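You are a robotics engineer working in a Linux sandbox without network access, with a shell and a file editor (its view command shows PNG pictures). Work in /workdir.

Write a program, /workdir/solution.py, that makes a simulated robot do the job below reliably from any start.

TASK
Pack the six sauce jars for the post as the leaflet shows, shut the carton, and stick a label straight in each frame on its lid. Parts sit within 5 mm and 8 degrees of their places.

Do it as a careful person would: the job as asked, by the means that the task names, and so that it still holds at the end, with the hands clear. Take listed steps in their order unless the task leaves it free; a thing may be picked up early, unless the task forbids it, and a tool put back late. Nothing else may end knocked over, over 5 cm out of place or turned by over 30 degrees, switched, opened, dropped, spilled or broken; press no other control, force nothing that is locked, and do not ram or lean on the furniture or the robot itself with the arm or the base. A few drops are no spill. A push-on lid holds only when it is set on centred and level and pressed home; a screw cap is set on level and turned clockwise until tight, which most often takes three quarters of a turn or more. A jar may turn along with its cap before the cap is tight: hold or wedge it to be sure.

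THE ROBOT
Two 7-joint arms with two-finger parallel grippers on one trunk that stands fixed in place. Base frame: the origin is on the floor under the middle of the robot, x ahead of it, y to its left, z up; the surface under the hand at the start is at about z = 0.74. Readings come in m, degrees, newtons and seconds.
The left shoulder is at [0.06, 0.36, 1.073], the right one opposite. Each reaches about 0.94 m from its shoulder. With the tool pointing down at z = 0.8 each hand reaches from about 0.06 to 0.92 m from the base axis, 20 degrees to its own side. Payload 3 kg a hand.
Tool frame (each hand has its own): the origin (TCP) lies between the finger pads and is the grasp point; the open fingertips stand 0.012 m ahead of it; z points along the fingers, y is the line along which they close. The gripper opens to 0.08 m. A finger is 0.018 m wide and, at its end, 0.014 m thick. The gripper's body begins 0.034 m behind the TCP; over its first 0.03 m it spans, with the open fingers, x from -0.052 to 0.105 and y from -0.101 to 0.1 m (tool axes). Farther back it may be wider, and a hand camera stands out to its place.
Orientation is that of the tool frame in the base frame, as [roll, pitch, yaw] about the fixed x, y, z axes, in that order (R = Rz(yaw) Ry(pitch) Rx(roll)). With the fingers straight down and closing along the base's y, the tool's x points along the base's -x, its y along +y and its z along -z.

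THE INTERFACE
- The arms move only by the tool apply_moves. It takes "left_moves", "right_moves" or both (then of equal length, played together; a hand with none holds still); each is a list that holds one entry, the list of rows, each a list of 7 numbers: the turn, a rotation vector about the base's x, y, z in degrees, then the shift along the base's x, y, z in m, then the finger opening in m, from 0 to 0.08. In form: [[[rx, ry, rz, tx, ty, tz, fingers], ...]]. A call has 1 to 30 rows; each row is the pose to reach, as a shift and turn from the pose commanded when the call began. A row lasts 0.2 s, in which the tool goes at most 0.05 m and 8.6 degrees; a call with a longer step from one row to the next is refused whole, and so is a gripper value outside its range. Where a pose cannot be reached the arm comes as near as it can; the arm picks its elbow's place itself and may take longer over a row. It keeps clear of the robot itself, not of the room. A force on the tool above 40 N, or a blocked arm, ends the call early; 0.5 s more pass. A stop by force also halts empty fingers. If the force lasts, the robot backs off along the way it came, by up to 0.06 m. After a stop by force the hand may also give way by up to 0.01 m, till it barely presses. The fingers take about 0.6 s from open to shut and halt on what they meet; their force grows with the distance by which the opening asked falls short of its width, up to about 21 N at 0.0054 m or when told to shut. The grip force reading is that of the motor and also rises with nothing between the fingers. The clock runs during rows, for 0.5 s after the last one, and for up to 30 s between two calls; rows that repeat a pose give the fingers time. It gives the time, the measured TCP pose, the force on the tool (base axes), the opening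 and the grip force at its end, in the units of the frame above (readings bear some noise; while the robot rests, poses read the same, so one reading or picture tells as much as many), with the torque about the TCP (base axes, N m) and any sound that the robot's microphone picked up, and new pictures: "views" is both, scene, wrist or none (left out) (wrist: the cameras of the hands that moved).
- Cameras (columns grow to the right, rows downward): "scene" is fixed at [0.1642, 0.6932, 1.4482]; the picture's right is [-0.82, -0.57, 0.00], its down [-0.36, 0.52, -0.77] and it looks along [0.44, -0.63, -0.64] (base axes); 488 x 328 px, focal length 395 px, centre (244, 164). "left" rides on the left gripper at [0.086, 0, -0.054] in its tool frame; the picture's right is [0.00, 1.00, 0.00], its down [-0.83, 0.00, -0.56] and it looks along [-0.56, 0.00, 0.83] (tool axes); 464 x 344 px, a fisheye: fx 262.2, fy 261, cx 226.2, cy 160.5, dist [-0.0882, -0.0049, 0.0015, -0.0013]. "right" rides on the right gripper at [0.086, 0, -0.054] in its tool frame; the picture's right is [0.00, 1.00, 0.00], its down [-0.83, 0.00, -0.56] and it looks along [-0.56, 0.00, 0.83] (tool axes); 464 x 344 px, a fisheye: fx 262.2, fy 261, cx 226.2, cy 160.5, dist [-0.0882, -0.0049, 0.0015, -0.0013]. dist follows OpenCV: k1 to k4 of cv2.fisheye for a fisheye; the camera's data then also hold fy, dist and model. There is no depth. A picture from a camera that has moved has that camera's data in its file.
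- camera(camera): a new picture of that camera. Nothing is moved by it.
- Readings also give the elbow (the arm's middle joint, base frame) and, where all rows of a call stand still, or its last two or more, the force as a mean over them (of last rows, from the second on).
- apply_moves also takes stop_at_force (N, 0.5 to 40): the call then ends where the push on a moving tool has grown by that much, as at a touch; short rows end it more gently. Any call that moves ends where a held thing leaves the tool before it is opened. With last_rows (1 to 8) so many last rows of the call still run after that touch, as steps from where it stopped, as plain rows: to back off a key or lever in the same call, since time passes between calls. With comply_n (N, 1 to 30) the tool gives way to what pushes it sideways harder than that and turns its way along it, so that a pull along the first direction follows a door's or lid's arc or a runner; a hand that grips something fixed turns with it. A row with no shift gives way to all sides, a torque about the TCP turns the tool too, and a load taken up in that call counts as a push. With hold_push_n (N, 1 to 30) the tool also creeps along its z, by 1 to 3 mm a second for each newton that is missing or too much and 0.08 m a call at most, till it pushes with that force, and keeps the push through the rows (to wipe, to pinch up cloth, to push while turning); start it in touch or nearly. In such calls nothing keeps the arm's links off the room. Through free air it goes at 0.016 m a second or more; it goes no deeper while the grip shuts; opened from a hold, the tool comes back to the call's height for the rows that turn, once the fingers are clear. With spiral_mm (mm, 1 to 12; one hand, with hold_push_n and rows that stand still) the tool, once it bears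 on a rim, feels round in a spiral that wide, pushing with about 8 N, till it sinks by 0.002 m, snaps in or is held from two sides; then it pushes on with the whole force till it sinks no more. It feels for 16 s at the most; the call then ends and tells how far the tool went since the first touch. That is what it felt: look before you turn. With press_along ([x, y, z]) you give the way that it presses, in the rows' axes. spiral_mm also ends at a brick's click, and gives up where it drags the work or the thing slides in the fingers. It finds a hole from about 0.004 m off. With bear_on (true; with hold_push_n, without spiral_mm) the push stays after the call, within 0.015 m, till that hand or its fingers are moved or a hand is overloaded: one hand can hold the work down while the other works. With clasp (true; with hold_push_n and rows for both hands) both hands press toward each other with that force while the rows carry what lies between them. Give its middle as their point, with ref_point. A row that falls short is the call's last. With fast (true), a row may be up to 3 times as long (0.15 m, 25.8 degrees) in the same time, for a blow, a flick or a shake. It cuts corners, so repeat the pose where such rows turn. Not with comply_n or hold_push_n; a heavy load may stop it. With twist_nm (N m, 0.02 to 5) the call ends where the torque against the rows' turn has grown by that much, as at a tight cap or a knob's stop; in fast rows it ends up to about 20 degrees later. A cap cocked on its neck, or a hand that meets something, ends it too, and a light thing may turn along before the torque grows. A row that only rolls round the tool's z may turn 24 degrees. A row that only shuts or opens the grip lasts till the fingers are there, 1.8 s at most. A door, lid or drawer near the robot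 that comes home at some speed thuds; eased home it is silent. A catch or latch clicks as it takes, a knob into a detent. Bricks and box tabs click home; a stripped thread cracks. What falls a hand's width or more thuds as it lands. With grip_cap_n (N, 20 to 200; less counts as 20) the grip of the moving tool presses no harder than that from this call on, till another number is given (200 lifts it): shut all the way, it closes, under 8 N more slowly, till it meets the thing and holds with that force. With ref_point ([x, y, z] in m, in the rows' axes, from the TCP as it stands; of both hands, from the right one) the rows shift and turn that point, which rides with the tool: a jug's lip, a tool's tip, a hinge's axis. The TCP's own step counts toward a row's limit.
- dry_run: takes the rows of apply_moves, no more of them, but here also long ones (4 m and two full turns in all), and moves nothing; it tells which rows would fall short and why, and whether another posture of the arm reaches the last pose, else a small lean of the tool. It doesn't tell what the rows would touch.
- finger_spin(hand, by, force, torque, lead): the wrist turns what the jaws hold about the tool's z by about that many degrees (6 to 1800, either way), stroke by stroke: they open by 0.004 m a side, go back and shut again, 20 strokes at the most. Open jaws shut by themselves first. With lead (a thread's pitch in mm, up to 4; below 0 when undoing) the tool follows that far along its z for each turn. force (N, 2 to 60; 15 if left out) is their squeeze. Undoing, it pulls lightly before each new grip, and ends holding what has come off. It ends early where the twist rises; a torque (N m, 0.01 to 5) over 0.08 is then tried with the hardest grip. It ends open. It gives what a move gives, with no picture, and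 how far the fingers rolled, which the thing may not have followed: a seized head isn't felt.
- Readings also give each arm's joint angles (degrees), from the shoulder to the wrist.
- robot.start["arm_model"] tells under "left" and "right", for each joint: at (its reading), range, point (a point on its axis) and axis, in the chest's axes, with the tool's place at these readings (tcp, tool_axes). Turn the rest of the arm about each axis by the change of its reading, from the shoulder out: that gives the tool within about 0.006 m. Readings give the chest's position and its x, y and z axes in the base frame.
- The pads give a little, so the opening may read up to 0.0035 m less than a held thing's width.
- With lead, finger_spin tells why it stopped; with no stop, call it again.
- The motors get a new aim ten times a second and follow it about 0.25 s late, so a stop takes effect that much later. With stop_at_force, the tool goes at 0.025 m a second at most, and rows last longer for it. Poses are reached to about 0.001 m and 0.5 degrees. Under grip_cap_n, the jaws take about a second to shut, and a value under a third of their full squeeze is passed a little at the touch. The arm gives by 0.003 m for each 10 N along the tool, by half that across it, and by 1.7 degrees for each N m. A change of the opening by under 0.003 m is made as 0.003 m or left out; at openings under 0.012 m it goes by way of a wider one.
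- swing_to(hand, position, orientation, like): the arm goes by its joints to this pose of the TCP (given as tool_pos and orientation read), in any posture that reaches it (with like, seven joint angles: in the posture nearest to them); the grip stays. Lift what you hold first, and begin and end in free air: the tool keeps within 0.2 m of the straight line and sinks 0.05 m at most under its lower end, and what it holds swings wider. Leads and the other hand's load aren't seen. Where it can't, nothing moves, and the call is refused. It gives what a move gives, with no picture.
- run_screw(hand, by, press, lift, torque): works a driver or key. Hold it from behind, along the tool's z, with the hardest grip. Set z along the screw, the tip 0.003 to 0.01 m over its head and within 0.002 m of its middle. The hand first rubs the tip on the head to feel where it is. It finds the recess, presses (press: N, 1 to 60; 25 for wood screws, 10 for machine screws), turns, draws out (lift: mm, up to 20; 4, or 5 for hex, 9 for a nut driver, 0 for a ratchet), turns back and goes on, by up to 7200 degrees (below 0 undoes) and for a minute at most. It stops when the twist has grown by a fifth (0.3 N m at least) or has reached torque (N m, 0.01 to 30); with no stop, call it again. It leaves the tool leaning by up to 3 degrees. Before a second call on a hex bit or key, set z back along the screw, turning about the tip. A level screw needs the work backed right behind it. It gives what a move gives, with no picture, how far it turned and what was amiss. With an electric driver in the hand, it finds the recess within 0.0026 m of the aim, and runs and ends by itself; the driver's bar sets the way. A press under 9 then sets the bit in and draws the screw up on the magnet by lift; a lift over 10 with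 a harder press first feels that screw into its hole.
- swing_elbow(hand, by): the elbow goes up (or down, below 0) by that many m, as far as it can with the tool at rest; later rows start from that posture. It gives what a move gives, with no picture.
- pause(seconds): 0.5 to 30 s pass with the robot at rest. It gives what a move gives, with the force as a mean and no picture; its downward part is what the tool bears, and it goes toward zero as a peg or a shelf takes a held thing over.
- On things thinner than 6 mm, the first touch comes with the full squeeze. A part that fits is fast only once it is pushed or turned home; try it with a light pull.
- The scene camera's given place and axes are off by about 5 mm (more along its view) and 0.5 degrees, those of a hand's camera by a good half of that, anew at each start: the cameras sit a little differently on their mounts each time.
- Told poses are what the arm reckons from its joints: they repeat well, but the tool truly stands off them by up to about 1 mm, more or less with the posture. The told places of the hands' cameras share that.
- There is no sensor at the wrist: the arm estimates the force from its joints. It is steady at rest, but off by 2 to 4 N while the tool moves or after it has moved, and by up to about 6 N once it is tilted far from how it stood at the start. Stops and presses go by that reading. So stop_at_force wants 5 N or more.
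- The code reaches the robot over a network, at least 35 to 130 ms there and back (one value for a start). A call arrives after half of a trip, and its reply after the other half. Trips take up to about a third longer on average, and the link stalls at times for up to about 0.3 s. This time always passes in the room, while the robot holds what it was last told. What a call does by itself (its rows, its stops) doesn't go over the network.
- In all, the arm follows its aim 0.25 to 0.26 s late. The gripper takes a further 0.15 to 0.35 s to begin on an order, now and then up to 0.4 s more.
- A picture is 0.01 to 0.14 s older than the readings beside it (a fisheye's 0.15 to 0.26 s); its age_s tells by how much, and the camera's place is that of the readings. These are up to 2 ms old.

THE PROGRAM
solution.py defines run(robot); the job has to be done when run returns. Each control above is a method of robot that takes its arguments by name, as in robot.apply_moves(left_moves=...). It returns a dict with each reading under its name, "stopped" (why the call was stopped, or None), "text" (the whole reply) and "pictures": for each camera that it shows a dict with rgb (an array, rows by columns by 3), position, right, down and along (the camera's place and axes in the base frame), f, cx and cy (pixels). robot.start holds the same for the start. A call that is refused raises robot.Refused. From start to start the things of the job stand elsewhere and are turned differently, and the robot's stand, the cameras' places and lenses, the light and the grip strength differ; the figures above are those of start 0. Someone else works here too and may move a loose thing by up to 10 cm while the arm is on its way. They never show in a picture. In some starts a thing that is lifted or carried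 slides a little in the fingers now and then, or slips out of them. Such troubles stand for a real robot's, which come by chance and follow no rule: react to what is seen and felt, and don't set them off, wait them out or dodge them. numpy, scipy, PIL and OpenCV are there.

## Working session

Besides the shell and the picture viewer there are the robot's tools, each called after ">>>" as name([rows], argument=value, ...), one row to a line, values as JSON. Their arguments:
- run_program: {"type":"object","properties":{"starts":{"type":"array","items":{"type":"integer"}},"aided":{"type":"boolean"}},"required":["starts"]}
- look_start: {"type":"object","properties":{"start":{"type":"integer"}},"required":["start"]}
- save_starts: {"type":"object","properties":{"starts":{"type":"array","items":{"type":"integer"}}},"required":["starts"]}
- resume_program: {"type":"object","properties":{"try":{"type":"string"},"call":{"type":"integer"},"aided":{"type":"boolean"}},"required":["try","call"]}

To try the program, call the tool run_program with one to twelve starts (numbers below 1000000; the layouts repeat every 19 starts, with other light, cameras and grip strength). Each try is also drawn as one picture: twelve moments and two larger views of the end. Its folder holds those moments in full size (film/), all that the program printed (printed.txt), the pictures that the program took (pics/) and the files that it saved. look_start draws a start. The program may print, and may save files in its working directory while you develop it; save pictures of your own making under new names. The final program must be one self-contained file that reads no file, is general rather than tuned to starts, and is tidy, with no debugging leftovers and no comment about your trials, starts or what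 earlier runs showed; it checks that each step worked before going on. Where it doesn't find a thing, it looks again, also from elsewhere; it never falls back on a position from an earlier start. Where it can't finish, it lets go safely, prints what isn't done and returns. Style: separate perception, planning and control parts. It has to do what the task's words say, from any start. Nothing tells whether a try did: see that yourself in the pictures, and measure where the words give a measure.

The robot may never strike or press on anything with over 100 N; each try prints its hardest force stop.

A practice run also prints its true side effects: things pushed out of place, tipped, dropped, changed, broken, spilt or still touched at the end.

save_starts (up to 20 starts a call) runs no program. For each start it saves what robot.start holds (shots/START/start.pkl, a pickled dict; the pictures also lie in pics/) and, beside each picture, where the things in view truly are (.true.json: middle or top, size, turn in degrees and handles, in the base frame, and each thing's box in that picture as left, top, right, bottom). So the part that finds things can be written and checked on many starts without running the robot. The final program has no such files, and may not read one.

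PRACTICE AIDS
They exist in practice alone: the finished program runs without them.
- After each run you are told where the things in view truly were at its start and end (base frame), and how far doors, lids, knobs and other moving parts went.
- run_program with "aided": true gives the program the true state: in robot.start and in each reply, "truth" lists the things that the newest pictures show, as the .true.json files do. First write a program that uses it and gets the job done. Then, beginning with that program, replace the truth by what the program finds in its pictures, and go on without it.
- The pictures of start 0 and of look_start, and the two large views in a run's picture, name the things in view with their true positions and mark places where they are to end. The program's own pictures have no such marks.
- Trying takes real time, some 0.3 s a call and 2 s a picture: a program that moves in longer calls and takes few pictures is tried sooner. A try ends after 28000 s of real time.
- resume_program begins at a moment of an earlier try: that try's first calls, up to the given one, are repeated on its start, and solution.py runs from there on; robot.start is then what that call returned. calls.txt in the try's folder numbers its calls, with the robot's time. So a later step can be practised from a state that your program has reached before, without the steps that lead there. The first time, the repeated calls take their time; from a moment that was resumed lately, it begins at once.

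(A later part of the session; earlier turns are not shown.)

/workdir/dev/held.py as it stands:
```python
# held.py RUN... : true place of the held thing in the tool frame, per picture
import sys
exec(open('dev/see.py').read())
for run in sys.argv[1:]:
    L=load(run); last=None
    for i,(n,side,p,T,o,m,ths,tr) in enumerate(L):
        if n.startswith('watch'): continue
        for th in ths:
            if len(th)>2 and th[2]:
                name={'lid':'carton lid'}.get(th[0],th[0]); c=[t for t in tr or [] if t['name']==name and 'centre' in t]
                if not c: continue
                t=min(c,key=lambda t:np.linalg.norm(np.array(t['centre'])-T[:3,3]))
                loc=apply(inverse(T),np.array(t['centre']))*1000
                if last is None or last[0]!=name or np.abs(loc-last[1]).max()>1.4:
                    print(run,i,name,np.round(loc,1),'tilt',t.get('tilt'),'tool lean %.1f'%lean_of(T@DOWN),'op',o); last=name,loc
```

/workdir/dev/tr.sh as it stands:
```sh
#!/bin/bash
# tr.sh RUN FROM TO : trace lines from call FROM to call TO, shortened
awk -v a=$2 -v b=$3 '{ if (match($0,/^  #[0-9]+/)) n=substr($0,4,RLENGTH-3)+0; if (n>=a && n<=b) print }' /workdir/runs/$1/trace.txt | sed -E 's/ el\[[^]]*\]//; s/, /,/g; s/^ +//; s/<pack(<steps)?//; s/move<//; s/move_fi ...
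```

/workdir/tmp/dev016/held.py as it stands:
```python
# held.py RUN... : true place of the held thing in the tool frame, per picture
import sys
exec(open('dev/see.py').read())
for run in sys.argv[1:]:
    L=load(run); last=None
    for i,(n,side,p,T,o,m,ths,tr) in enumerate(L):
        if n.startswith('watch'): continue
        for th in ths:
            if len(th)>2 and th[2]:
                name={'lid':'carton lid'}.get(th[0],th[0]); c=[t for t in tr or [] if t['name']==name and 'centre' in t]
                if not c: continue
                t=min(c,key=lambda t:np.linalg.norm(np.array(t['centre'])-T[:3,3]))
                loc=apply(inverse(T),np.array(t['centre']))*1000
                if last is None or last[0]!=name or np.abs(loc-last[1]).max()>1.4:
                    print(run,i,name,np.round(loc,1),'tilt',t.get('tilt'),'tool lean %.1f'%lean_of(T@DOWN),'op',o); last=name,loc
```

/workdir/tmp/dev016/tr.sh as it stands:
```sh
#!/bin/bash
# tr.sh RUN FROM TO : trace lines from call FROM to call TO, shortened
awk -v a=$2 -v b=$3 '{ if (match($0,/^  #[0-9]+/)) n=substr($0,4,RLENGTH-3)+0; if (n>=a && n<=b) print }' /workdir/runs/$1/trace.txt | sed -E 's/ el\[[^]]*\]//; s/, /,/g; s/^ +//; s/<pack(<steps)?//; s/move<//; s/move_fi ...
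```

View /workdir/tmp/a.png

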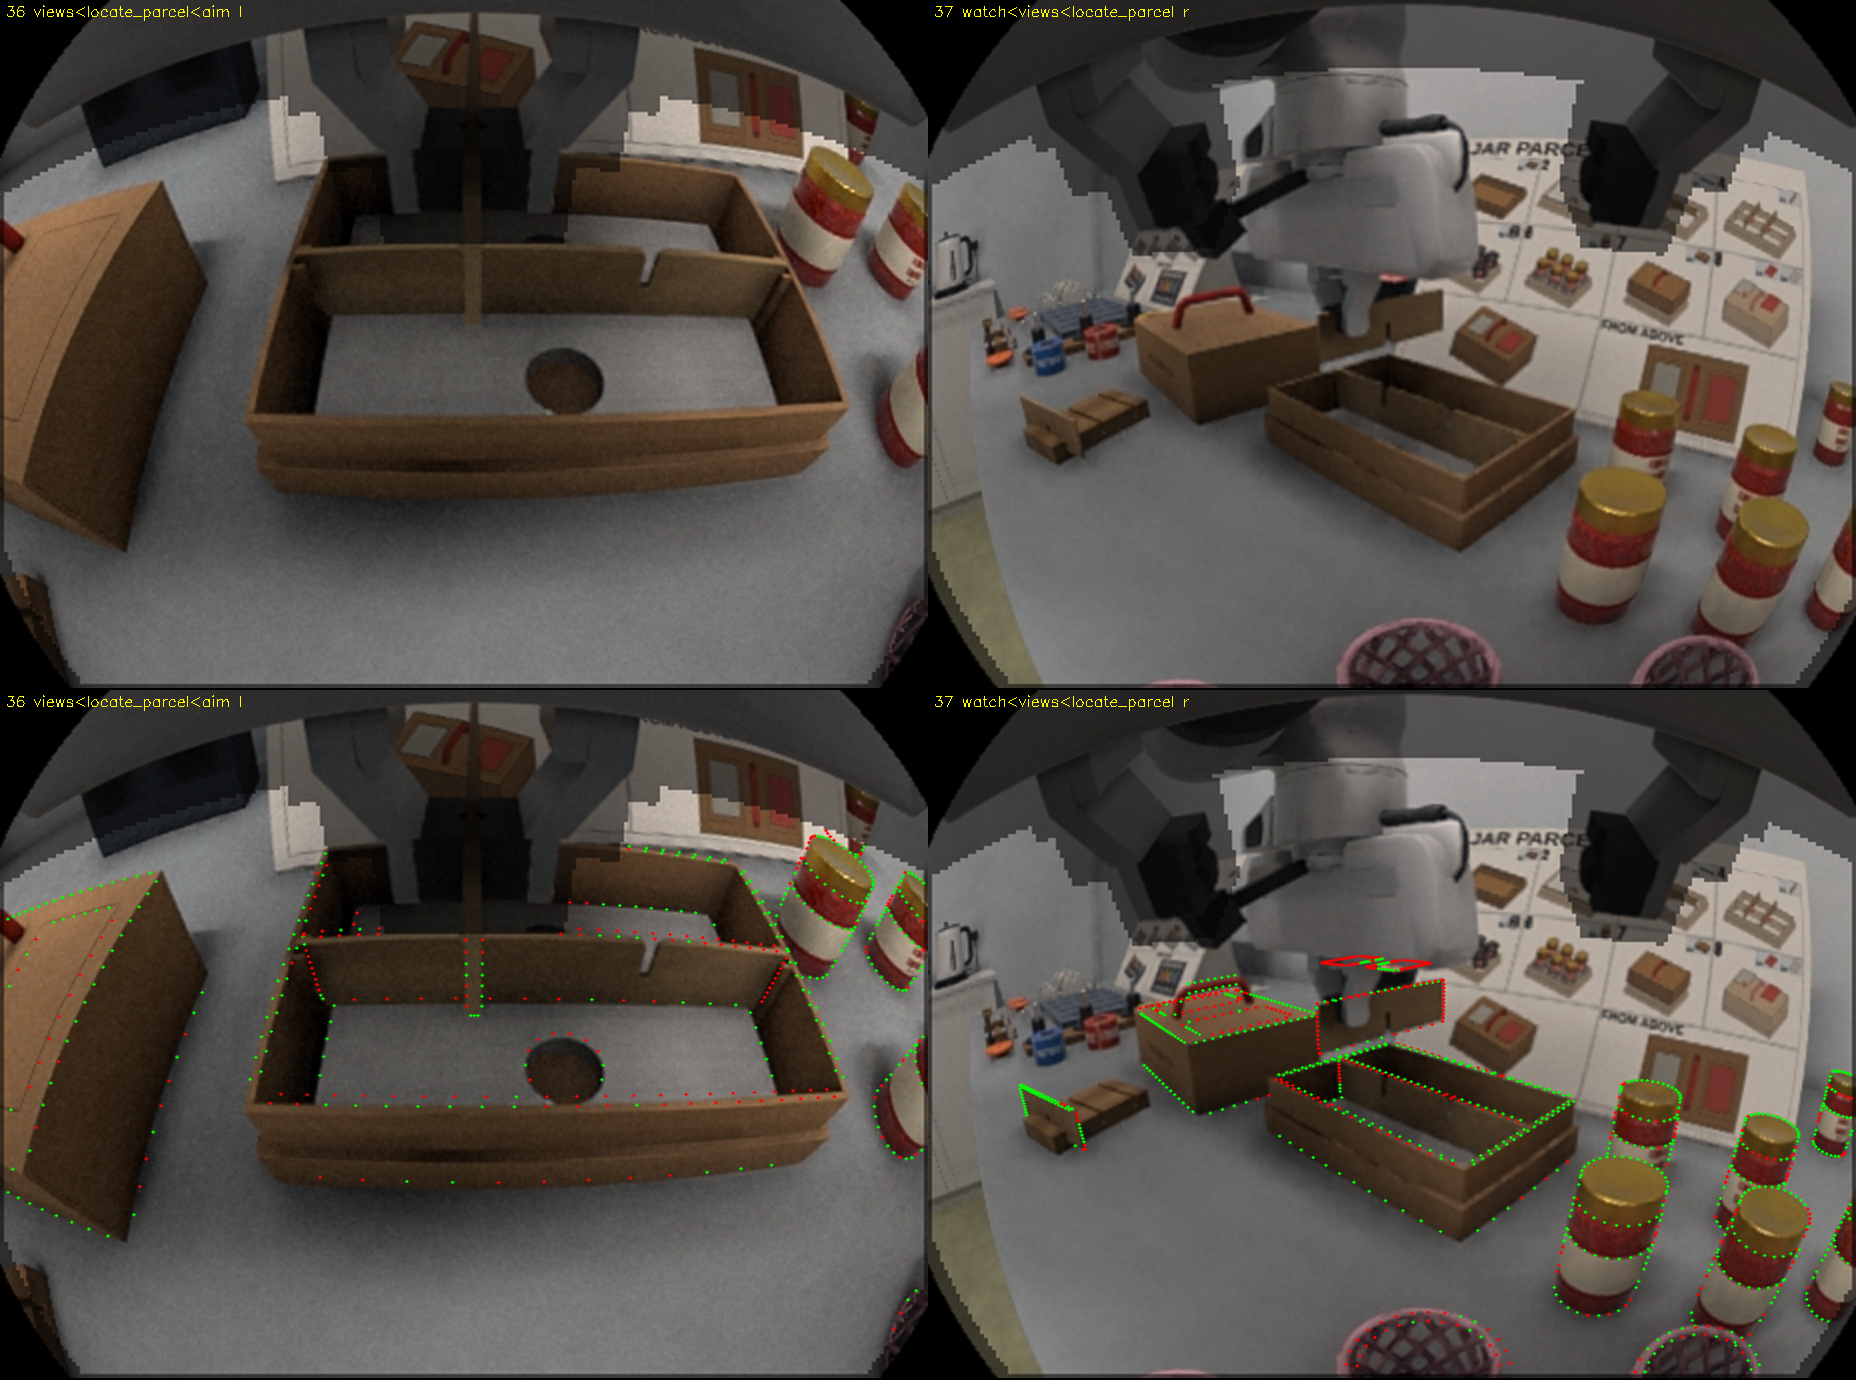

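```bash
cd /workdir; for r in 018_start2 018_start13 018_start8 016_start1 016_start7 016_start2 016_start13; do echo == $r; grep -n "Setback" runs/$r/trace.txt | cut -c1-120 | tr '\n' ';'; echo; done; python3 dev/held.py 018_start2 018_start13 018_start8 2>&1 | cut -c1-120 | head -120
```

```text
== 018_start2
66:Setback: the foam pad slipped out of the fingers.;388:Setback: the net sleeve cannot be seen over its place.;751:Setback: the hand met something on its way.;759:Setback: the hand met something on its way.;
== 018_start13
188:Setback: the short divider cannot be seen over its place.;263:Setback: the net sleeve is no longer under the hand.;391:Setback: the net sleeve cannot be seen over its place.;530:Setback: the sauce jar slipped out of the fingers.;799:Setback: the hand met something on its way.;807:Setback: the hand met something on its way.;
== 018_start8
62:Setback: the foam pad is no longer under the hand.;202:Setback: the short divider cannot be seen over its place.;808:Setback: the hand met something on its way.;816:Setback: the hand met something on its way.;
== 016_start1

== 016_start7

== 016_start2

== 016_start13

018_start2 17 foam pad [0.7 0.  8.8] tilt 0 tool lean 0.2 op 0.025
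018_start2 27 long divider [-48.7   0.2  16.3] tilt 0 tool lean 0.2 op 0.0022
018_start2 36 short divider [29.1  0.8 15.9] tilt 0 tool lean 0.2 op 0.0022
018_start2 44 short divider [-26.1   0.8  18.8] tilt 7 tool lean 0.2 op 0.0022
018_start2 52 net sleeve [ 0.3  0.8 21. ] tilt 0 tool lean 0.2 op 0.0479
018_start2 57 net sleeve [ 0.4  0.7 23.8] tilt 0 tool lean 0.2 op 0.0482
018_start2 62 net sleeve [ 0.3 -0.5 27.1] tilt 0 tool lean 0.2 op 0.047
018_start2 63 net sleeve [ 0.6 -0.4 28.8] tilt 0 tool lean 0.2 op 0.0466
018_start2 67 net sleeve [ 0.8 -0.2 21.8] tilt 0 tool lean 0.1 op 0.0484
018_start2 72 net sleeve [-0.1  0.4 24.1] tilt 0 tool lean 0.1 op 0.0481
018_start2 81 net sleeve [-0.1 -0.1 21.5] tilt 0 tool lean 0.2 op 0.0484
018_start2 86 sauce jar [ 4.4  0.5 28.7] tilt 1 tool lean 7.9 op 0.0428
018_start2 91 sauce jar [ 0.5  0.4 27.8] tilt 0 tool lean 0.1 op 0.043
018_start2 96 sauce jar [ 7.6  0.  28.2] tilt 0 tool lean 15.8 op 0.043
018_start2 101 sauce jar [ 0.8  0.1 28. ] tilt 0 tool lean 0.1 op 0.0428
018_start2 111 sauce jar [-44.7 -44.6 114.4] tilt 0 tool lean 0.2 op 0.0428
018_start2 112 sauce jar [-44.7 -43.6  81.4] tilt 0 tool lean 0.3 op 0.0428
018_start13 14 foam pad [-0.6 -0.2  9.3] tilt 0 tool lean 0.1 op 0.0252
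018_start13 22 long divider [66.8  0.2 12.2] tilt 0 tool lean 0.1 op 0.0021
018_start13 30 short divider [27.3  0.7 13. ] tilt 0 tool lean 0.1 op 0.0021
018_start13 38 short divider [-28.6   0.2  12.6] tilt 0 tool lean 0.2 op 0.0021
018_start13 48 net sleeve [-0.   0.4 21.2] tilt 0 tool lean 0.1 op 0.0479
018_start13 64 net sleeve [ 2.1 -0.1 21. ] tilt 0 tool lean 0.2 op 0.0469
018_start13 77 net sleeve [ 1.6  0.3 22.5] tilt 1 tool lean 0.3 op 0.0479
018_start13 88 sauce jar [ 3.5  0.1 27.4] tilt 0 tool lean 0.0 op 0.043
018_start13 93 sauce jar [ 2.   0.2 27.8] tilt 1 tool lean 0.4 op 0.0427
018_start13 119 sauce jar [-42.6  44.5 114. ] tilt 0 tool lean 0.0 op 0.0427
018_start13 120 sauce jar [-40.7  44.8  81.6] tilt 0 tool lean 0.6 op 0.0427
018_start8 17 foam pad [-0.  -0.1  9. ] tilt 0 tool lean 0.3 op 0.0254
018_start8 25 long divider [-0.7 -0.2 16.8] tilt 1 tool lean 0.1 op 0.0023
018_start8 33 short divider [-26.2  -0.1  17.1] tilt 6 tool lean 0.1 op 0.0023
018_start8 41 short divider [-27.1   0.2  13. ] tilt 0 tool lean 0.3 op 0.0023
018_start8 57 net sleeve [-0.3  0.  20.6] tilt 0 tool lean 0.2 op 0.0481
018_start8 67 net sleeve [-0.9  0.  22. ] tilt 0 tool lean 0.0 op 0.0478
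018_start8 82 net sleeve [ 1.   0.8 22.7] tilt 0 tool lean 0.1 op 0.0484
018_start8 87 sauce jar [ 0.2  0.4 27.5] tilt 0 tool lean 0.3 op 0.0432
018_start8 92 sauce jar [ 9.1  0.5 27.8] tilt 1 tool lean 16.3 op 0.0429
018_start8 97 sauce jar [ 5.3  0.2 28.5] tilt 0 tool lean 7.8 op 0.043
018_start8 102 sauce jar [-11.2  43.5 122.8] tilt 0 tool lean 16.2 op 0.0426
018_start8 103 sauce jar [-16.4 -43.2  94.9] tilt 0 tool lean 16.2 op 0.0426
018_start8 107 sauce jar [ 8.2  0.4 29.2] tilt 0 tool lean 15.8 op 0.0426
018_start8 115 sauce jar [ 0.8 -0.3 27.7] tilt 0 tool lean 0.1 op 0.0429
```

```bash
cd /workdir; cat dev/t10.py; cat dev/sv.py; for r in 018_start2 018_start13 018_start8 018_start16; do echo == $r; grep -B1 "set_fingers<let_go" runs/$r/trace.txt | grep "insert" | sed -E 's/ el\[[^]]*\]//' | cut -c1-170 | head -4; done
```

```text
# offline: in-hand fits on logged pictures
import sys,time
only=sys.argv[1].split(','); runs=sys.argv[2:]; sys.argv=['x']
exec(open('dev/see.py').read())
def true_of(tr,thing):
    name={'carton':'jar carton','lid':'carton lid'}.get(thing.shape.name,thing.shape.name)
    mid=apply(thing.pose,[0,0,{'lid':0.051}.get(thing.shape.name,thing.shape.tops[:,2].max()/2)])
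    c=[t for t in tr or [] if t['name']==name]
    if not c: return np.zeros(3)*np.nan,0
    t=min(c,key=lambda t:np.linalg.norm(np.array(t['centre'])-mid))
    return (np.array(t['centre'])-mid)@thing.pose[:3,:3]*1000,t['tilt']
for run in runs:
    L=load(run); key=None; n=0
    for i,(nm,side,p,T,o,m,ths,tr) in enumerate(L):
        held=[k for k,th in enumerate(ths) if len(th)>2 and th[2]]
        if not held: key=None
        if nm.startswith('watch') or not held: continue
        b=Bench(); b.things=things_at(L,i); part=b.things[held[0]]
        if not any(w in part.shape.name for w in only): continue
        if key!=held[0]: key=held[0]; pinch=inverse(T)@part.pose; grip=pinch; n=0
        n+=1
        if n>3: continue
        views=[view_at(L,i)]
        if i+1<len(L) and L[i+1][0].startswith('watch'):
            w=view_at(L,i+1); w.stance.freedom=OTHER_ARM_SPREAD; w.in_the_way=[hand_as_thing(T,o)]; views.append(w)
        part.pose=T@grip; t0=time.process_time()
        base=b.one(LID) if 'label' in part.shape.name else min([t for t in b.things if t.shape is SLEEVE],key=lambda t:flat_distance(t.pose,part.pose)) if part.shape is JAR else b.one(CARTON)
        ok=b.fit_held(part,base,views,T,pinch); grip=inverse(T)@part.pose
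        e,tilt=true_of(tr,part); tw=twist_of(grip@inverse(pinch))
        print(run[4:],i,part.shape.name[:7],ok,f'{part.support:.2f}/{part.marks_seen} c{base.support:.2f}','slide',np.round(tw[:3]*1000,1),np.round(np.degrees(tw[3:]),1),'err',np.round(e,1),'tilt %.1f vs %d'%(lean_of(part.pose),tilt),'%.1fs'%(time.process_time()-t0))
exec(open("/workdir/dev/env.py").read())
np.set_printoptions(legacy='1.25',suppress=True,precision=3)
def survey(s):
    f=sorted(glob.glob(f'/workdir/runs/0[01][019]_start{s}/log.pkl'))[-1]
    M={'left':Correction(MOUNT_SPREAD),'right':Correction(MOUNT_SPREAD)}
    return [View(p,T,o,M[side]) for n,side,p,T,o in pickle.load(open(f,'rb'))]
def truth(s):
    out={}
    for f in glob.glob(f'/workdir/shots/{s}/pics/*.true.json'):
        j=json.load(open(f))
        if isinstance(j,dict): j=j.get('things')
        for t in j or []:
            m=t['centre']
            L=out.setdefault(t['name'],[])
            if not any(np.linalg.norm(np.array(m)-a[0])<0.01 for a in L): L.append((np.array(m),t['yaw']))
    return out
== 018_start2
  #56 t108.1 l move<insert<pack_one n27 [712.7 94.9 758.0 | 179.8 0.0 85.3] e[0.0, 0.1, 1.3] F[1.6, 0.2, 2.5] op0.025 gf6.5 
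  #77 t150.3 l move<insert<pack_one n3 [717.6 142.0 785.6 | -179.9 -0.2 85.7] e[0.6, -0.3, 0.9] F[0.8, 0.2, 3.3] op0.0022 gf42.6 
  #100 t192.7 l move<insert<pack_one n4 [742.3 121.4 786.2 | -179.7 -0.1 175.5] e[0.2, -0.2, 0.7] F[1.0, 0.2, 2.0] op0.0022 gf43.3 
  #121 t233.6 l move<insert<pack_one n3 [682.2 63.7 785.1 | 180.0 8.1 176.2] e[-0.3, 0.2, 1.2] F[2.8, 1.6, 4.5] op0.0022 gf43.2 
== 018_start13
  #42 t87.2 l move<insert<pack_one n27 [626.2 53.1 757.9 | -179.9 -0.1 85.4] e[0.3, -0.3, 1.2] F[3.2, 0.5, 4.5] op0.0255 gf6.5 
  #62 t125.9 l move<insert<pack_one n30 [619.7 -16.6 783.8 | -179.6 0.3 85.1] e[0.1, -0.3, 0.4] F[3.2, 0.1, 1.8] op0.0021 gf43.9 
  #83 t167.0 l move<insert<pack_one n4 [653.8 79.2 784.0 | -179.9 0.7 175.3] e[0.6, 0.1, 0.7] F[0.9, 2.2, 4.1] op0.0021 gf44.3 
  #111 t221.9 l move<insert<pack_one n3 [594.5 20.6 782.5 | 179.7 1.0 175.9] e[-0.2, -0.3, 1.5] F[0.7, 1.1, 4.7] op0.0021 gf44.0 
== 018_start8
  #50 t102.7 l move<insert<pack_one n27 [735.0 109.7 757.9 | 179.7 0.0 88.7] e[0.1, 0.3, 1.1] F[0.3, 1.0, 2.2] op0.0254 gf6.2 
  #71 t143.8 l move<insert<pack_one n1 [735.1 107.0 786.6 | -179.9 -0.9 88.5] e[0.2, -0.2, 0.2] F[0.6, 2.2, 3.1] op0.0023 gf35.2 
  #92 t185.8 l move<insert<pack_one n4 [706.1 138.3 784.6 | 180.0 7.2 178.4] e[0.5, -0.3, 0.6] F[1.2, 0.5, 3.9] op0.0023 gf35.1 
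  #129 t249.5 l move<insert<pack_one n4 [706.2 75.8 783.5 | -179.9 1.3 179.0] e[0.4, 0.1, 1.1] F[2.8, 0.4, 2.3] op0.0023 gf35.1 
== 018_start16
  #42 t88.2 l move<insert<pack_one n27 [614.3 94.8 757.5 | 179.8 0.0 84.5] e[0.1, -0.0, 1.0] F[1.2, -0.4, 0.6] op0.0253 gf5.8 ["stopped in row 27 (left hand): the force o
  #63 t129.7 l move<insert<pack_one n1 [617.2 120.4 785.4 | 179.8 -0.1 85.0] e[0.2, -0.0, 1.0] F[0.3, 0.1, 2.1] op0.0027 gf21.6 
```

```bash
cd /workdir; cat dev/env.py; (nohup python3 dev/t10.py div,sleeve 018_start2 018_start13 018_start8 018_start16 > tmp/t10_before.txt 2>&1 &) ; tail -22 solution.py | head -8
```

```text
import os
for _n in ('p0_geom','p1_view','p2_things','p2b_bench','p3_plan','p4_control','p5_job','tools'):
    _f=f'/workdir/dev/{_n}.py'
    if os.path.exists(_f): exec(compile(open(_f).read(),_f,'exec'))
    b.packed={b.things[i]:np.array(o) for i,o in _ST['packed'].items()}; b.spots=[np.array(s) for s in _ST['spots']]
    b.parcel=next((t for t in b.things if t.shape is CARTON),None) or b.one(LID)
    for s,(m,aim,asked) in _ST['arms'].items(): hands.arms[s].mount.pose=np.array(m)
    if hands.busy.side!=_ST['busy']: hands.busy,hands.idle=hands.idle,hands.busy

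_play1=Arm._play
def _play2(self,poses,openings,**kw):
    _play1(self,poses,openings,**kw)
```

>>> resume_program(try="018_start13", call=377, aided=true)

```text
start 13: the program ran to its end; ended at 995 s after 87 calls; force stops 0; side effects: none; picture: runs/020_start13/film.png
truly, at the start (base frame, m): jar carton middle [0.626, 0.053, 0.763], turned -95.0 degrees; foam pad middle [0.428, 0.075, 0.745], turned -100.0 degrees; long divider middle [0.44, 0.285, 0.764], turned -100.0 degrees; short divider middle [0.399, 0.292, 0.764], turned -100.0 degrees; short divider middle [0.357, 0.299, 0.764], turned -100.0 degrees; net sleeve middle [0.375, -0.087, 0.764], turned 94.0 degrees; sauce jar middle [0.548, -0.115, 0.775], turned -140.0 degrees; net sleeve middle [0.36, -0.169, 0.764], turned -153.0 degrees; sauce jar middle [0.547, -0.196, 0.775], turned -117.0 degrees; net sleeve middle [0.368, -0.28, 0.764], turned 124.0 degrees; sauce jar middle [0.585, -0.269, 0.775], turned 169.0 degrees; net sleeve middle [0.465, -0.11, 0.764], turned -8.0 degrees; sauce jar middle [0.661, -0.098, 0.775], turned -65.0 degrees; net sleeve middle [0.454, -0.197, 0.764], turned 155.0 degrees; sauce jar middle [0.695, -0.218, 0.775], turned -77.0 degrees; net sleeve middle [0.713, -0.292, 0.764], turned 6.0 degrees
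truly, at the end (base frame, m): jar carton middle [0.624, 0.049, 0.763], turned -94.0 degrees; carton lid middle [0.623, 0.048, 0.815], turned 86.0 degrees; address label middle [0.624, 0.104, 0.831], turned -94.0 degrees; fragile label middle [0.619, -0.006, 0.831], turned -94.0 degrees; blue label roll middle [0.443, 0.543, 0.76], turned -10.0 degrees; red label roll middle [0.533, 0.543, 0.76], turned -90.0 degrees; yellow label roll middle [0.623, 0.543, 0.76], turned -50.0 degrees; divider stand middle [0.398, 0.292, 0.749], turned -100.0 degrees
straight True
The parcel is packed, shut and labelled.
cpu 5.251007962
```

```bash
cd /workdir; dev/tr.sh 020_start13 0 200 200 | grep -v PIC; cat tmp/t10_before.txt | cut -c1-150
```

```text
Step: restore.
#1 t846.8 r travel<use n16 [420.3 -460.9 1039.7 | 180 0 179.7] e[0.3,-0.9,-0.3] F[-1.0,0.5,1.0] op0.0798 gf0.1 
#2 t849.1 l travel<aim n9 [630.0 104.7 934.8 | 180 -0.1 86.3] e[0.1,-0.4,-0.4] F[3.0,2.6,0.4] op0.0003 gf44.3 
#3 t853.0 r travel<post_watcher n16 [445.7 -28.1 971.8 | 180 36.9 -149.9] e[0.5,0.1,-0.8] F[-0.1,-0.6,-0.2] op0.0798 gf0.1 
confirm lid -> True sup 0.78/266 [626.4 50.3 764.0 | 0 0 -93.9] moved [-0.1 0.2 0 | 0 0 -0.1]
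fit_pair address label -> True sup 0.75/44 [630.0 104.2 898.8 | -89.9 2.0 -93.7] moved [0.6 0 0 | 0 0 1.9]
fit_pair lid -> True sup 0.78/266 [626.4 50.3 764.0 | 0 0 -93.9]
slide address label [-1.8 0 0.0 | 0 1.9 0]
#6 t855.5 l lay<leaflet_steps n7 [638.0 106.1 916.5 | 155.1 1.8 85.6] e[-0.1,-0.3,0.3] F[1.5,-0.4,0.2] op0.0003 gf44.0 
#8 t860.9 l lay<leaflet_steps n24 [608.7 108.6 859.1 | 155.2 1.8 85.1] e[0.8,0.1,-0.1] F[2.2,0.3,2.5] op0.0003 gf43.6 
#10 t865.0 l lay<leaflet_steps n17 [608.0 108.4 847.4 | 155.0 1.8 85.1] e[0.7,-0.1,2.6] F[4.7,-0.7,7.0] op0.0003 gf43.9 
#12 t865.8 l lay<leaflet_steps n1 [608.0 108.4 847.4 | 155.0 1.8 85.1] e[0.5,-0.1,1.8] F[4.6,-0.7,7.0] op0.0003 gf44.0 
#14 t868.3 l lay<leaflet_steps n3 [610.6 108.2 849.3 | 155.3 1.7 85.0] e[-1.0,0,-0.3] F[-0.4,0.9,3.5] op0.0088 gf0.5 
#16 t869.9 l lay<leaflet_steps n3 [618.2 107.2 853.2 | 155.0 1.7 85.0] e[-1.6,-0.4,-0.2] F[-0.5,1.9,4.6] op0.0259 gf0.4 
#18 t876.2 l lay<leaflet_steps n28 [613.7 106.0 843.9 | 179.5 -0.1 86.2] e[-0.2,-0.3,-1.1] F[0.6,0.7,0.4] op0.0259 gf0.2 
#20 t877.6 l set_fingers<lay n2 [613.9 106.0 844.0 | 180 -0.2 86.2] e[0.1,-0.2,-0.7] F[0.6,1.4,-0.6] op0.0598 gf0.0 
#22 t881.1 l lay<leaflet_steps n14 [614.1 106.9 933.7 | 180 -0.2 86.1] e[0.2,0.8,-0.8] F[1.4,-0.1,-1.2] op0.0598 gf0.1 
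#24 t882.8 l set_fingers<lay n2 [614.0 106.9 933.7 | 180 -0.2 86.1] e[0.1,0.5,-0.5] F[1.5,-0.1,-1.3] op0.0 gf34.0 
#26 t885.0 l press_on<leaflet_steps n8 [656.9 103.1 848.4 | 180 0.3 86.1] e[0.1,-0.3,-0.8] F[2.0,0.3,1.4] op0.0 gf34.2 
#27 t887.0 l press_on<leaflet_steps n8 [657.0 102.8 843.5 | 180 0.3 86.1] e[0.2,-0.6,6.3] F[2.0,1.2,-1.2] op0.0 gf34.1 ["stopped in row 7 (left hand): the force on the tool changed by as much as was a
#28 t889.0 l press_on<leaflet_steps n7 [657.0 104.1 867.5 | 180 -0.2 86.1] e[0.2,0.7,-0.7] F[1.7,-0.6,-1.9] op0.0 gf34.3 
#29 t890.8 l press_on<leaflet_steps n6 [630.2 105.5 848.9 | 180 -0.2 86.1] e[0,0.3,-0.3] F[1.1,2.0,1.3] op0.0 gf34.2 
#30 t892.7 l press_on<leaflet_steps n8 [630.4 105.7 843.6 | 180 -0.2 86.1] e[0.2,0.5,6.4] F[1.2,2.9,1.1] op0.0 gf33.8 ["stopped in row 7 (left hand): the force on the tool changed by as much as was as
#31 t894.6 l press_on<leaflet_steps n7 [630.4 105.5 868.2 | 180 -0.2 86.1] e[0.2,0.3,0] F[1.2,-0.3,-1.4] op0.0 gf34.1 
#32 t896.4 l press_on<leaflet_steps n6 [604.1 107.1 849.3 | 180 0.3 86.1] e[0.6,0.1,0.1] F[2.5,2.2,2.1] op0.0 gf33.6 
#33 t898.5 l press_on<leaflet_steps n9 [604.2 106.9 843.6 | 180 0.3 86.1] e[0.7,-0.1,6.4] F[2.1,0.3,1.4] op0.0 gf34.1 ["stopped in row 8 (left hand): the force on the tool changed by as much as was as
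#34 t900.5 l press_on<leaflet_steps n7 [603.9 107.2 867.6 | 180 -0.2 86.1] e[0.4,0.2,-0.6] F[2.7,1.4,-0.7] op0.0 gf33.7 
#35 t901.8 l press_on<leaflet_steps n4 [629.9 105.1 903.4 | 180 -0.2 86.1] e[-0.3,-0.1,0.2] F[1.5,0.5,0.1] op0.0 gf34.1 
confirm lid -> True sup 0.78/251 [623.9 50.8 764.0 | 0 0 -93.6] moved [-0.3 -2.5 0 | 0 0 0.3]
confirm address label -> True sup 1.00/65 [624.0 106.3 831.2 | 0 0 -93.8] moved [-0.3 -3.4 0 | 0 0 -0.2]
straight True
Step: the fragile label.
STATE after call 37: stick fragile label
#38 t906.3 r travel<use n16 [420.4 -460.0 1039.8 | 180 -0.3 -179.8] e[0.4,0,-0.2] F[-0.8,1.2,0.1] op0.0798 gf0.0 
#39 t909.7 l travel<approach n14 [860.3 260.4 885.0 | 149.0 13.8 103.5] e[0,-0.6,-0.3] F[3.1,2.7,0.6] op0.0437 gf0.2 
confirm fragile label -> True sup 1.00/52 [892.6 276.0 826.0 | 0 0 -68.3] moved [-2.1 1.6 0 | 0 0 0]
#41 t913.6 l pinch_tab<peel n16 [872.0 267.9 835.6 | 149.0 13.8 103.6] e[-0.2,0,0.3] F[2.4,-0.5,0.4] op0.0437 gf0.0 
#42 t916.5 l pinch_tab<peel n12 [882.7 272.2 855.3 | 149.0 13.8 103.6] e[-0.2,0,-0.4] F[0.3,1.0,-0.1] op0.0437 gf0.1 
#43 t917.9 l pinch_tab<peel n4 [874.8 269.1 850.8 | 149.0 13.8 103.6] e[-0.1,0.1,-0.4] F[2.1,1.9,2.3] op0.0196 gf0.1 
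#44 t919.2 l pinch_tab<peel n4 [869.1 266.5 847.9 | 149.0 13.9 103.6] e[0.4,-0.1,0.5] F[3.7,2.1,0.4] op0.0003 gf43.7 
#45 t920.2 l set_fingers<pinch_tab n2 [869.0 266.5 847.7 | 149.0 13.9 103.6] e[0.2,0,0.1] F[3.0,1.9,0] op0.0003 gf44.0 
#46 t926.8 l peel<stick n30 [893.5 276.8 919.9 | 149.0 13.8 103.6] e[0.1,0.4,0] F[2.4,1.1,2.0] op0.0003 gf43.9 
#47 t927.9 l peel<stick n3 [893.4 276.5 924.0 | 149.0 13.8 103.6] e[0,0.1,0.3] F[1.8,0.5,1.1] op0.0003 gf43.5 
#48 t934.9 l travel<aim n28 [620.0 -4.0 936.6 | 180 16.4 86.4] e[-0.5,0.1,-0.6] F[0.3,1.3,-0.4] op0.0003 gf43.8 
#49 t938.5 r travel<post_watcher n15 [424.3 -143.0 988.5 | 180 36.9 -140.3] e[0.4,-0.1,0] F[-0.9,0.4,-1.0] op0.0798 gf0.1 
confirm lid -> True sup 0.74/248 [623.7 50.9 764.0 | 0 0 -93.6] moved [0 -0.3 0 | 0 0 0]
fit_pair fragile label -> True sup 0.95/44 [620.1 -4.7 898.2 | -89.9 -0.3 -93.5] moved [0.4 0.4 0 | -0.1 0 0.1]
fit_pair lid -> True sup 0.73/248 [623.7 50.9 764.0 | 0 0 -93.6]
slide fragile label [-0.4 0 0.5 | 0.1 0.1 0]
#52 t940.9 l lay<stick n7 [627.3 -4.3 918.3 | 154.1 14.6 79.3] e[0.2,-0.3,-0.1] F[4.8,-1.0,0.7] op0.0003 gf44.0 
#54 t946.2 l lay<stick n23 [597.1 -1.7 861.6 | 154.1 14.7 79.3] e[0.3,0.4,0.2] F[4.1,1.6,2.9] op0.0003 gf43.9 
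#56 t949.0 l lay<stick n17 [595.9 -1.5 853.5 | 154.1 14.6 79.3] e[-0.4,0.5,6.5] F[3.2,2.6,3.1] op0.0003 gf43.8 ["stopped in row 11 (left hand): the force on the tool changed by as much as was asked; t
#58 t949.9 l lay<stick n1 [596.4 -1.6 854.0 | 154.1 14.7 79.3] e[0.5,-0.1,0.5] F[1.8,2.8,4.1] op0.0003 gf43.7 
#60 t951.5 l lay<stick n3 [600.3 -2.4 856.0 | 154.1 14.7 79.3] e[0.8,-0.7,0.3] F[-0.3,2.9,1.0] op0.0088 gf0.3 
#62 t953.0 l lay<stick n3 [608.2 -3.0 859.7 | 154.1 14.2 79.3] e[0.5,-0.8,0.2] F[0.5,0.4,-0.5] op0.0259 gf0.0 
#64 t959.6 l lay<stick n30 [598.6 -2.7 847.5 | 180 15.8 86.3] e[-0.3,0,0.5] F[1.8,2.5,0.2] op0.0259 gf0.1 
#66 t960.5 l lay<stick n1 [598.8 -2.7 846.6 | 180 15.8 86.3] e[-0.1,0,-0.4] F[1.8,1.6,0.5] op0.0259 gf0.2 
#68 t962.2 l set_fingers<lay n2 [598.8 -2.7 846.6 | 180 15.8 86.3] e[0,0,-0.3] F[1.7,1.3,0.8] op0.0598 gf0.1 
#70 t965.6 l lay<stick n14 [598.8 -2.6 937.0 | 180 15.8 86.3] e[0,0.1,0.2] F[1.7,0.7,-0.3] op0.0598 gf0.1 
#72 t967.5 l set_fingers<lay n2 [598.8 -2.7 936.9 | 180 15.8 86.3] e[0,0,0] F[1.7,0.7,-0.2] op0.0 gf33.7 
#74 t969.7 l press_on<stick n8 [647.0 -5.3 848.8 | 180 0.2 86.5] e[0.1,0.4,-0.4] F[0.9,1.0,1.9] op0.0 gf34.0 
#75 t971.7 l press_on<stick n8 [646.9 -6.3 843.5 | 180 0.2 86.5] e[0,-0.6,6.3] F[2.0,1.2,3.1] op0.0 gf33.5 ["stopped in row 7 (left hand): the force on the tool changed by as much as was asked; the co
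#76 t973.6 l press_on<stick n7 [646.7 -5.7 868.0 | 180 0.2 86.5] e[-0.2,0,-0.2] F[1.8,0.9,-1.6] op0.0 gf33.9 
#77 t975.4 l press_on<stick n6 [620.6 -3.2 849.4 | 180 0.2 86.5] e[0.4,0.8,0.2] F[2.4,-0.1,-0.1] op0.0 gf33.6 
#78 t977.3 l press_on<stick n9 [620.3 -3.6 843.9 | 180 -0.3 86.5] e[0.1,0.4,6.7] F[0.9,0.8,1.5] op0.0 gf34.5 ["stopped in row 7 (left hand): the force on the tool changed by as much as was asked; the 
#79 t979.3 l press_on<stick n7 [620.4 -4.3 867.7 | 180 0.2 86.5] e[0.2,-0.3,-0.5] F[2.5,0.5,0.9] op0.0 gf33.9 
#80 t981.0 l press_on<stick n6 [593.6 -2.6 849.1 | 180 0.2 86.5] e[0,-0.2,-0.1] F[1.0,3.3,0.6] op0.0 gf33.8 
#81 t983.0 l press_on<stick n8 [593.7 -3.0 843.8 | 180 0.1 86.5] e[0.1,-0.6,6.6] F[3.7,1.4,1.5] op0.0 gf33.8 ["stopped in row 7 (left hand): the force on the tool changed by as much as was asked; the 
#82 t985.0 l press_on<stick n7 [593.9 -2.1 867.7 | 180 0.1 86.5] e[0.3,0.3,-0.5] F[0.7,1.0,-1.0] op0.0 gf34.4 
#83 t986.3 l press_on<stick n4 [620.2 -4.0 902.6 | 180 0.2 86.5] e[0,0,-0.6] F[1.2,-0.8,0.3] op0.0 gf34.0 
confirm lid -> True sup 0.68/271 [622.8 49.0 764.0 | 0 0 -93.9] moved [2.0 -0.8 0 | 0 0 -0.3]
confirm fragile label -> True sup 1.00/76 [618.3 -5.6 831.2 | 0 0 -94.1] moved [-0.2 -0.7 0 | 0 0 -0.2]
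#86 t990.2 r travel<use n15 [419.8 -460.2 1040.1 | 180 -0.1 179.7] e[-0.2,-0.2,0.1] F[0.5,0.2,0] op0.0798 gf0.1 
#87 t995.0 l travel<use n21 [419.8 499.8 1039.7 | 180 -0.3 179.9] e[-0.2,-0.2,-0.3] F[1.1,-1.3,1.5] op0.0801 gf0.0 
The parcel is packed,shut and labelled.
cpu 5.251007962
start2 27 long di True 0.94/103 c0.96 slide [ 0.6  0.1 -0.3] [ 0.2 -0.1  0. ] err [-0.7  0.3 -0.7] tilt 0.3 vs 0 0.1s
start2 29 long di True 0.82/99 c0.94 slide [ 0.7 -0.1 -0.8] [ 0.  -0.3  0. ] err [-0.2  0.3 -0.6] tilt 0.4 vs 0 0.4s
start2 36 short d True 0.81/74 c0.99 slide [ 0.9 -0.1  0.1] [-0.1  0.  -0.3] err [-0.2  1.   0.1] tilt 0.2 vs 0 0.4s
start2 38 short d True 0.80/70 c0.98 slide [ 0.6 -0.2  0. ] [-0.1 -0.1 -0.3] err [0.1 0.8 0.4] tilt 0.3 vs 0 0.4s
start2 44 short d True 0.66/85 c0.94 slide [-0.1 -0.1  2.4] [ 0.   7.1 -0. ] err [-0.2  0.8 -0.1] tilt 7.0 vs 7 0.4s
start2 46 short d True 0.72/60 c0.94 slide [ 0.3 -0.4  1.3] [-0.1  8.4 -0.3] err [ 1.3  0.7 -0.2] tilt 1.3 vs 0 0.4s
start2 52 net sle True 0.78/45 c0.99 slide [ 1.4 -0.3 -0.4] [-0.1  0.5 -0. ] err [ 1.3  1.  -0.4] tilt 0.7 vs 0 0.2s
start2 53 net sle True 0.67/46 c0.98 slide [ 1.3 -0.3 -0.7] [-0.1  0.   0. ] err [ 0.8  0.6 -0.9] tilt 0.5 vs 1 0.2s
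start2 57 net sle True 0.70/46 c0.98 slide [ 1.1 -0.5  1.9] [-0.1  0.2 -0. ] err [ 0.8  1.1 -0.9] tilt 0.2 vs 0 0.2s
start2 58 net sle True 0.76/46 c0.97 slide [ 1.3 -0.4  1.8] [-0.1  0.2  0. ] err [ 1.6  0.3 -1.3] tilt 0.2 vs 0 0.2s
start2 62 net sle True 0.68/47 c0.93 slide [ 0.5 -0.4  5.4] [-0.1 -0.4  0. ] err [ 0.1 -0.2 -0.7] tilt 0.3 vs 0 0.2s
start2 63 net sle True 0.70/47 c0.91 slide [ 0.5 -0.   7.4] [ 0.1 -0.   0. ] err [-0.1 -0.4 -0.4] tilt 0.3 vs 0 0.2s
start2 67 net sle True 0.74/43 c0.99 slide [0.4 0.4 0.3] [ 0.1  0.5 -0. ] err [-0.2 -0.5 -0.5] tilt 0.5 vs 0 0.2s
start2 68 net sle True 0.58/43 c0.87 slide [0.6 0.2 0.2] [ 0.1  0.5 -0. ] err [ 0.8 -0.6 -0.8] tilt 0.0 vs 0 0.2s
start2 72 net sle True 0.56/43 c0.92 slide [0.8 0.3 0.4] [ 0.  -0.6  0. ] err [ 0.6  0.1 -2.7] tilt 0.5 vs 0 0.2s
start2 73 net sle True 0.64/97 c0.91 slide [-1.   0.3  2.4] [0.  0.3 0. ] err [-0.1 -0.2  0. ] tilt 0.4 vs 0 0.4s
start2 75 net sle True 0.70/100 c0.92 slide [-0.7  0.3  2.6] [-0.   0.2  0. ] err [-0.3 -0.5 -0.2] tilt 0.2 vs 0 0.4s
start2 81 net sle True 0.57/44 c0.98 slide [0.3 0.4 0.2] [ 0.1  0.2 -0. ] err [ 0.5 -0.5 -0.3] tilt 0.4 vs 0 0.2s
start2 82 net sle True 0.59/44 c0.95 slide [-0.4  0.5  0.3] [ 0.1  0.6 -0. ] err [ 0.3 -0.9 -0.4] tilt 0.3 vs 0 0.2s
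start13 22 long di True 0.63/100 c0.86 slide [ 1.2 -0.3 -0.7] [-0.1  0.1 -0. ] err [ 2.4  0.5 -0.1] tilt 0.3 vs 0 0.4s
start13 24 long di True 0.79/72 c0.89 slide [-0.4 -0.4  1.4] [-0.1  0.8  0.1] err [0.4 0.8 0.2] tilt 0.9 vs 1 0.4s
start13 30 short d True 0.64/78 c0.96 slide [-1.2  0.1 -0.1] [0.  0.6 0.1] err [-0.4  0.5 -0.4] tilt 0.5 vs 0 0.4s
start13 32 short d True 0.77/75 c0.92 slide [0.2 0.1 0.8] [0.  0.9 0. ] err [ 1.  -0.4  0.2] tilt 0.5 vs 0 0.4s
start13 38 short d False 0.48/79 c0.83 slide [-0.  0.  0.] [-0.  0.  0.] err [0.6 0.2 0.4] tilt 0.2 vs 0 0.4s
start13 40 short d True 0.59/81 c0.82 slide [ 0.9  0.6 -0.3] [0.  0.2 0.4] err [ 1.1  0.6 -0.5] tilt 0.4 vs 0 0.4s
start13 42 short d True 0.81/58 c0.81 slide [ 1.   0.1 -1.5] [0.  1.  0.1] err [ 1.6  0.3 -0.8] tilt 0.7 vs 0 0.4s
start13 48 net sle True 0.66/44 c1.00 slide [ 1.2  0.  -0.9] [-0.  -0.2 -0. ] err [ 1.2  0.4 -1.1] tilt 0.3 vs 0 0.2s
start13 49 net sle True 0.66/44 c0.98 slide [ 1.   0.1 -0.9] [ 0.  -0.2  0. ] err [ 1.4 -0.2 -1.2] tilt 0.3 vs 0 0.2s
start13 56 net sle True 0.79/90 c0.79 slide [-0.4  0.3 -0.2] [ 0.1  0.4 -0. ] err [-1.1  0.2 -0.8] tilt 0.3 vs 0 0.4s
start13 58 net sle True 0.74/92 c0.75 slide [-0.5  0.2 -0.4] [0.  0.6 0. ] err [-1.2 -0.8 -0.9] tilt 0.0 vs 1 0.4s
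start13 64 net sle True 0.65/46 c0.94 slide [ 1.4 -0.4 -0.5] [-0.2 -0.1  0. ] err [-0.7  0.2 -0.5] tilt 0.4 vs 0 0.2s
start13 65 net sle True 0.64/45 c0.97 slide [ 1.9 -0.1 -0.8] [-0.  -0.2 -0. ] err [ 0.   0.8 -0.5] tilt 0.1 vs 0 0.2s
start13 69 net sle True 0.76/45 c0.95 slide [ 0.6 -0.  -0.5] [-0.1  0.5 -0. ] err [-0.9 -0.2 -0.6] tilt 0.5 vs 0 0.2s
start13 70 net sle True 0.69/45 c0.88 slide [ 0.3 -0.1 -0.2] [-0.   0.6  0. ] err [-1.2  0.   0.1] tilt 0.2 vs 1 0.2s
start13 74 net sle False 0.48/46 c0.97 slide [-0.  0.  0.] [-0. -0.  0.] err [-0.9  0.1 -0.2] tilt 0.2 vs 0 0.2s
start13 75 net sle True 0.69/93 c0.94 slide [ 0.7 -0.   0.7] [-0.  -0.3 -0. ] err [-1.3  0.4 -0.2] tilt 0.4 vs 0 0.4s
start13 77 net sle True 0.65/95 c0.91 slide [ 1.1 -0.4  0.3] [-0.1 -0.1 -0. ] err [-0.6  0.6 -1.2] tilt 0.2 vs 1 0.4s
start13 83 net sle True 0.60/45 c0.91 slide [ 0.9  0.1 -0. ] [ 0.   0.1 -0. ] err [-1.1  0.4 -1.7] tilt 0.2 vs 0 0.2s
start13 84 net sle False 0.53/45 c0.82 slide [ 0.9  0.1 -0. ] [ 0.   0.1 -0. ] err [-1.7  0.1 -2.1] tilt 0.2 vs 0 0.2s
start8 25 long di True 0.73/98 c0.88 slide [ 0.4 -0.2  0.4] [-0.1 -1.  -0. ] err [ 0.8 -0.1 -0.4] tilt 0.9 vs 1 0.4s
start8 27 long di True 0.78/82 c0.90 slide [ 0.5 -0.4  0.9] [-0.1 -1.1  0.1] err [ 0.7 -0.2  0.9] tilt 0.5 vs 0 0.4s
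start8 33 short d True 0.59/82 c0.86 slide [ 0.8 -0.2  0.7] [-0.   6.5 -0.1] err [ 0.7  0.1 -0.2] tilt 6.6 vs 6 0.4s
start8 35 short d True 0.80/56 c0.86 slide [ 0.7 -0.   1.2] [ 0.   7.1 -0. ] err [-0.3  0.   0.4] tilt 0.7 vs 1 0.4s
start8 41 short d False 0.54/76 c0.84 slide [-0.  0.  0.] [ 0. -0. -0.] err [-0.9  0.2 -0. ] tilt 0.3 vs 0 0.4s
start8 43 short d True 0.59/82 c0.85 slide [-0.4  0.1  4.5] [0.  7.7 0. ] err [-0.   0.1  8.2] tilt 7.9 vs 0 0.4s
start8 45 short d True 0.67/55 c0.87 slide [-1.4 -0.2  2. ] [-0.1  6.3 -0.2] err [-1.2  0.1  4.9] tilt 1.4 vs 8 0.4s
start8 57 net sle True 0.69/45 c0.97 slide [ 0.7 -0.1 -0.6] [-0.  -0.6  0. ] err [ 0.8  0.1 -0.2] tilt 0.4 vs 0 0.2s
start8 58 net sle True 0.62/45 c0.95 slide [ 0.5 -0.  -0.4] [0.  0.2 0. ] err [ 0.2 -0.4 -0.3] tilt 0.9 vs 1 0.2s
start8 62 net sle True 0.64/45 c0.96 slide [ 1.4  0.1 -0.7] [0.  0.2 0. ] err [ 1.8 -0.3 -0.8] tilt 0.2 vs 0 0.2s
start8 63 net sle True 0.73/45 c0.95 slide [ 1.6 -0.2 -0.5] [ 0. -0.  0.] err [ 1.8  0.2 -0.8] tilt 0.3 vs 0 0.2s
start8 67 net sle True 0.63/46 c0.91 slide [ 0.  -0.3  0.2] [-0.1  0.1  0. ] err [ 0.9  0.3 -0.8] tilt 0.1 vs 0 0.2s
start8 68 net sle True 0.58/45 c0.89 slide [ 0.5 -0.3 -0.2] [-0.1 -0.   0. ] err [ 0.6  0.2 -1.2] tilt 0.1 vs 0 0.2s
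start8 72 net sle True 0.60/45 c0.98 slide [ 0.9 -0.1  0. ] [-0. -0.  0.] err [ 0.7  0.4 -0.8] tilt 0.1 vs 0 0.2s
start8 73 net sle True 0.67/45 c0.90 slide [ 2.4  0.3 -1.1] [ 0.  -0.3  0. ] err [ 2.3  0.1 -2.1] tilt 0.3 vs 0 0.2s
start8 77 net sle True 0.76/46 c0.91 slide [-0.  -0.5  0.3] [-0.   0.4  0. ] err [ 0.4  0.3 -0.7] tilt 0.2 vs 0 0.2s
start8 78 net sle True 0.58/45 c0.87 slide [ 0.2  0.  -0. ] [ 0.1 -0.1 -0. ] err [ 0.1 -0.3 -1.2] tilt 0.3 vs 0 0.2s
start8 82 net sle True 0.76/46 c0.95 slide [1.  0.2 0.3] [ 0.1  0.  -0. ] err [ 0.1  0.7 -1.4] tilt 0.2 vs 0 0.2s
start8 83 net sle True 0.73/45 c0.86 slide [ 2.   0.1 -1.3] [ 0.1 -0.6 -0. ] err [ 0.8  0.1 -2.5] tilt 0.6 vs 0 0.2s
start16 22 long di True 0.72/105 c0.90 slide [ 1.1  0.2 -1. ] [-0.  -0.1  0.6] err [-0.7  0.6 -0.2] tilt 0.2 vs 0 0.3s
start16 24 long di True 0.79/106 c0.87 slide [ 1.   0.3 -1.1] [0.  0.1 0.5] err [-1.2  1.  -0.5] tilt 0.3 vs 0 0.3s
start16 30 short d True 0.56/72 c0.91 slide [ 4.4  0.1 -0.9] [ 0.  -0.3  0. ] err [ 4.1  0.3 -0.5] tilt 0.2 vs 0 0.4s
start16 32 short d True 0.72/50 c0.90 slide [-0.2 -0.  -0.9] [-0.   0.5 -0. ] err [-0.1  0.8 -0.2] tilt 0.7 vs 0 0.4s
start16 34 short d True 0.79/47 c0.89 slide [-0.3  0.  -0.5] [-0.   0.3  0. ] err [-0.3  0.6  0.3] tilt 0.2 vs 1 0.4s
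start16 40 short d False 0.45/75 c0.90 slide [ 0. -0.  0.] [-0.  0. -0.] err [-0.5  0.2 -1.9] tilt 0.1 vs 3 0.4s
start16 42 short d False 0.52/75 c0.93 slide [ 0. -0.  0.] [ 0.  0. -0.] err [-1.   0.5 -2.6] tilt 0.1 vs 3 0.4s
start16 44 short d False 0.49/75 c0.90 slide [ 0. -0.  0.] [ 0.  0. -0.] err [-0.8  0.4 -2.4] tilt 0.1 vs 3 0.4s
start16 48 short d False 0.46/72 c0.91 slide [0. 0. 0.] [-0.  0.  0.] err [0.1 0.7 0.2] tilt 0.2 vs 0 0.4s
```

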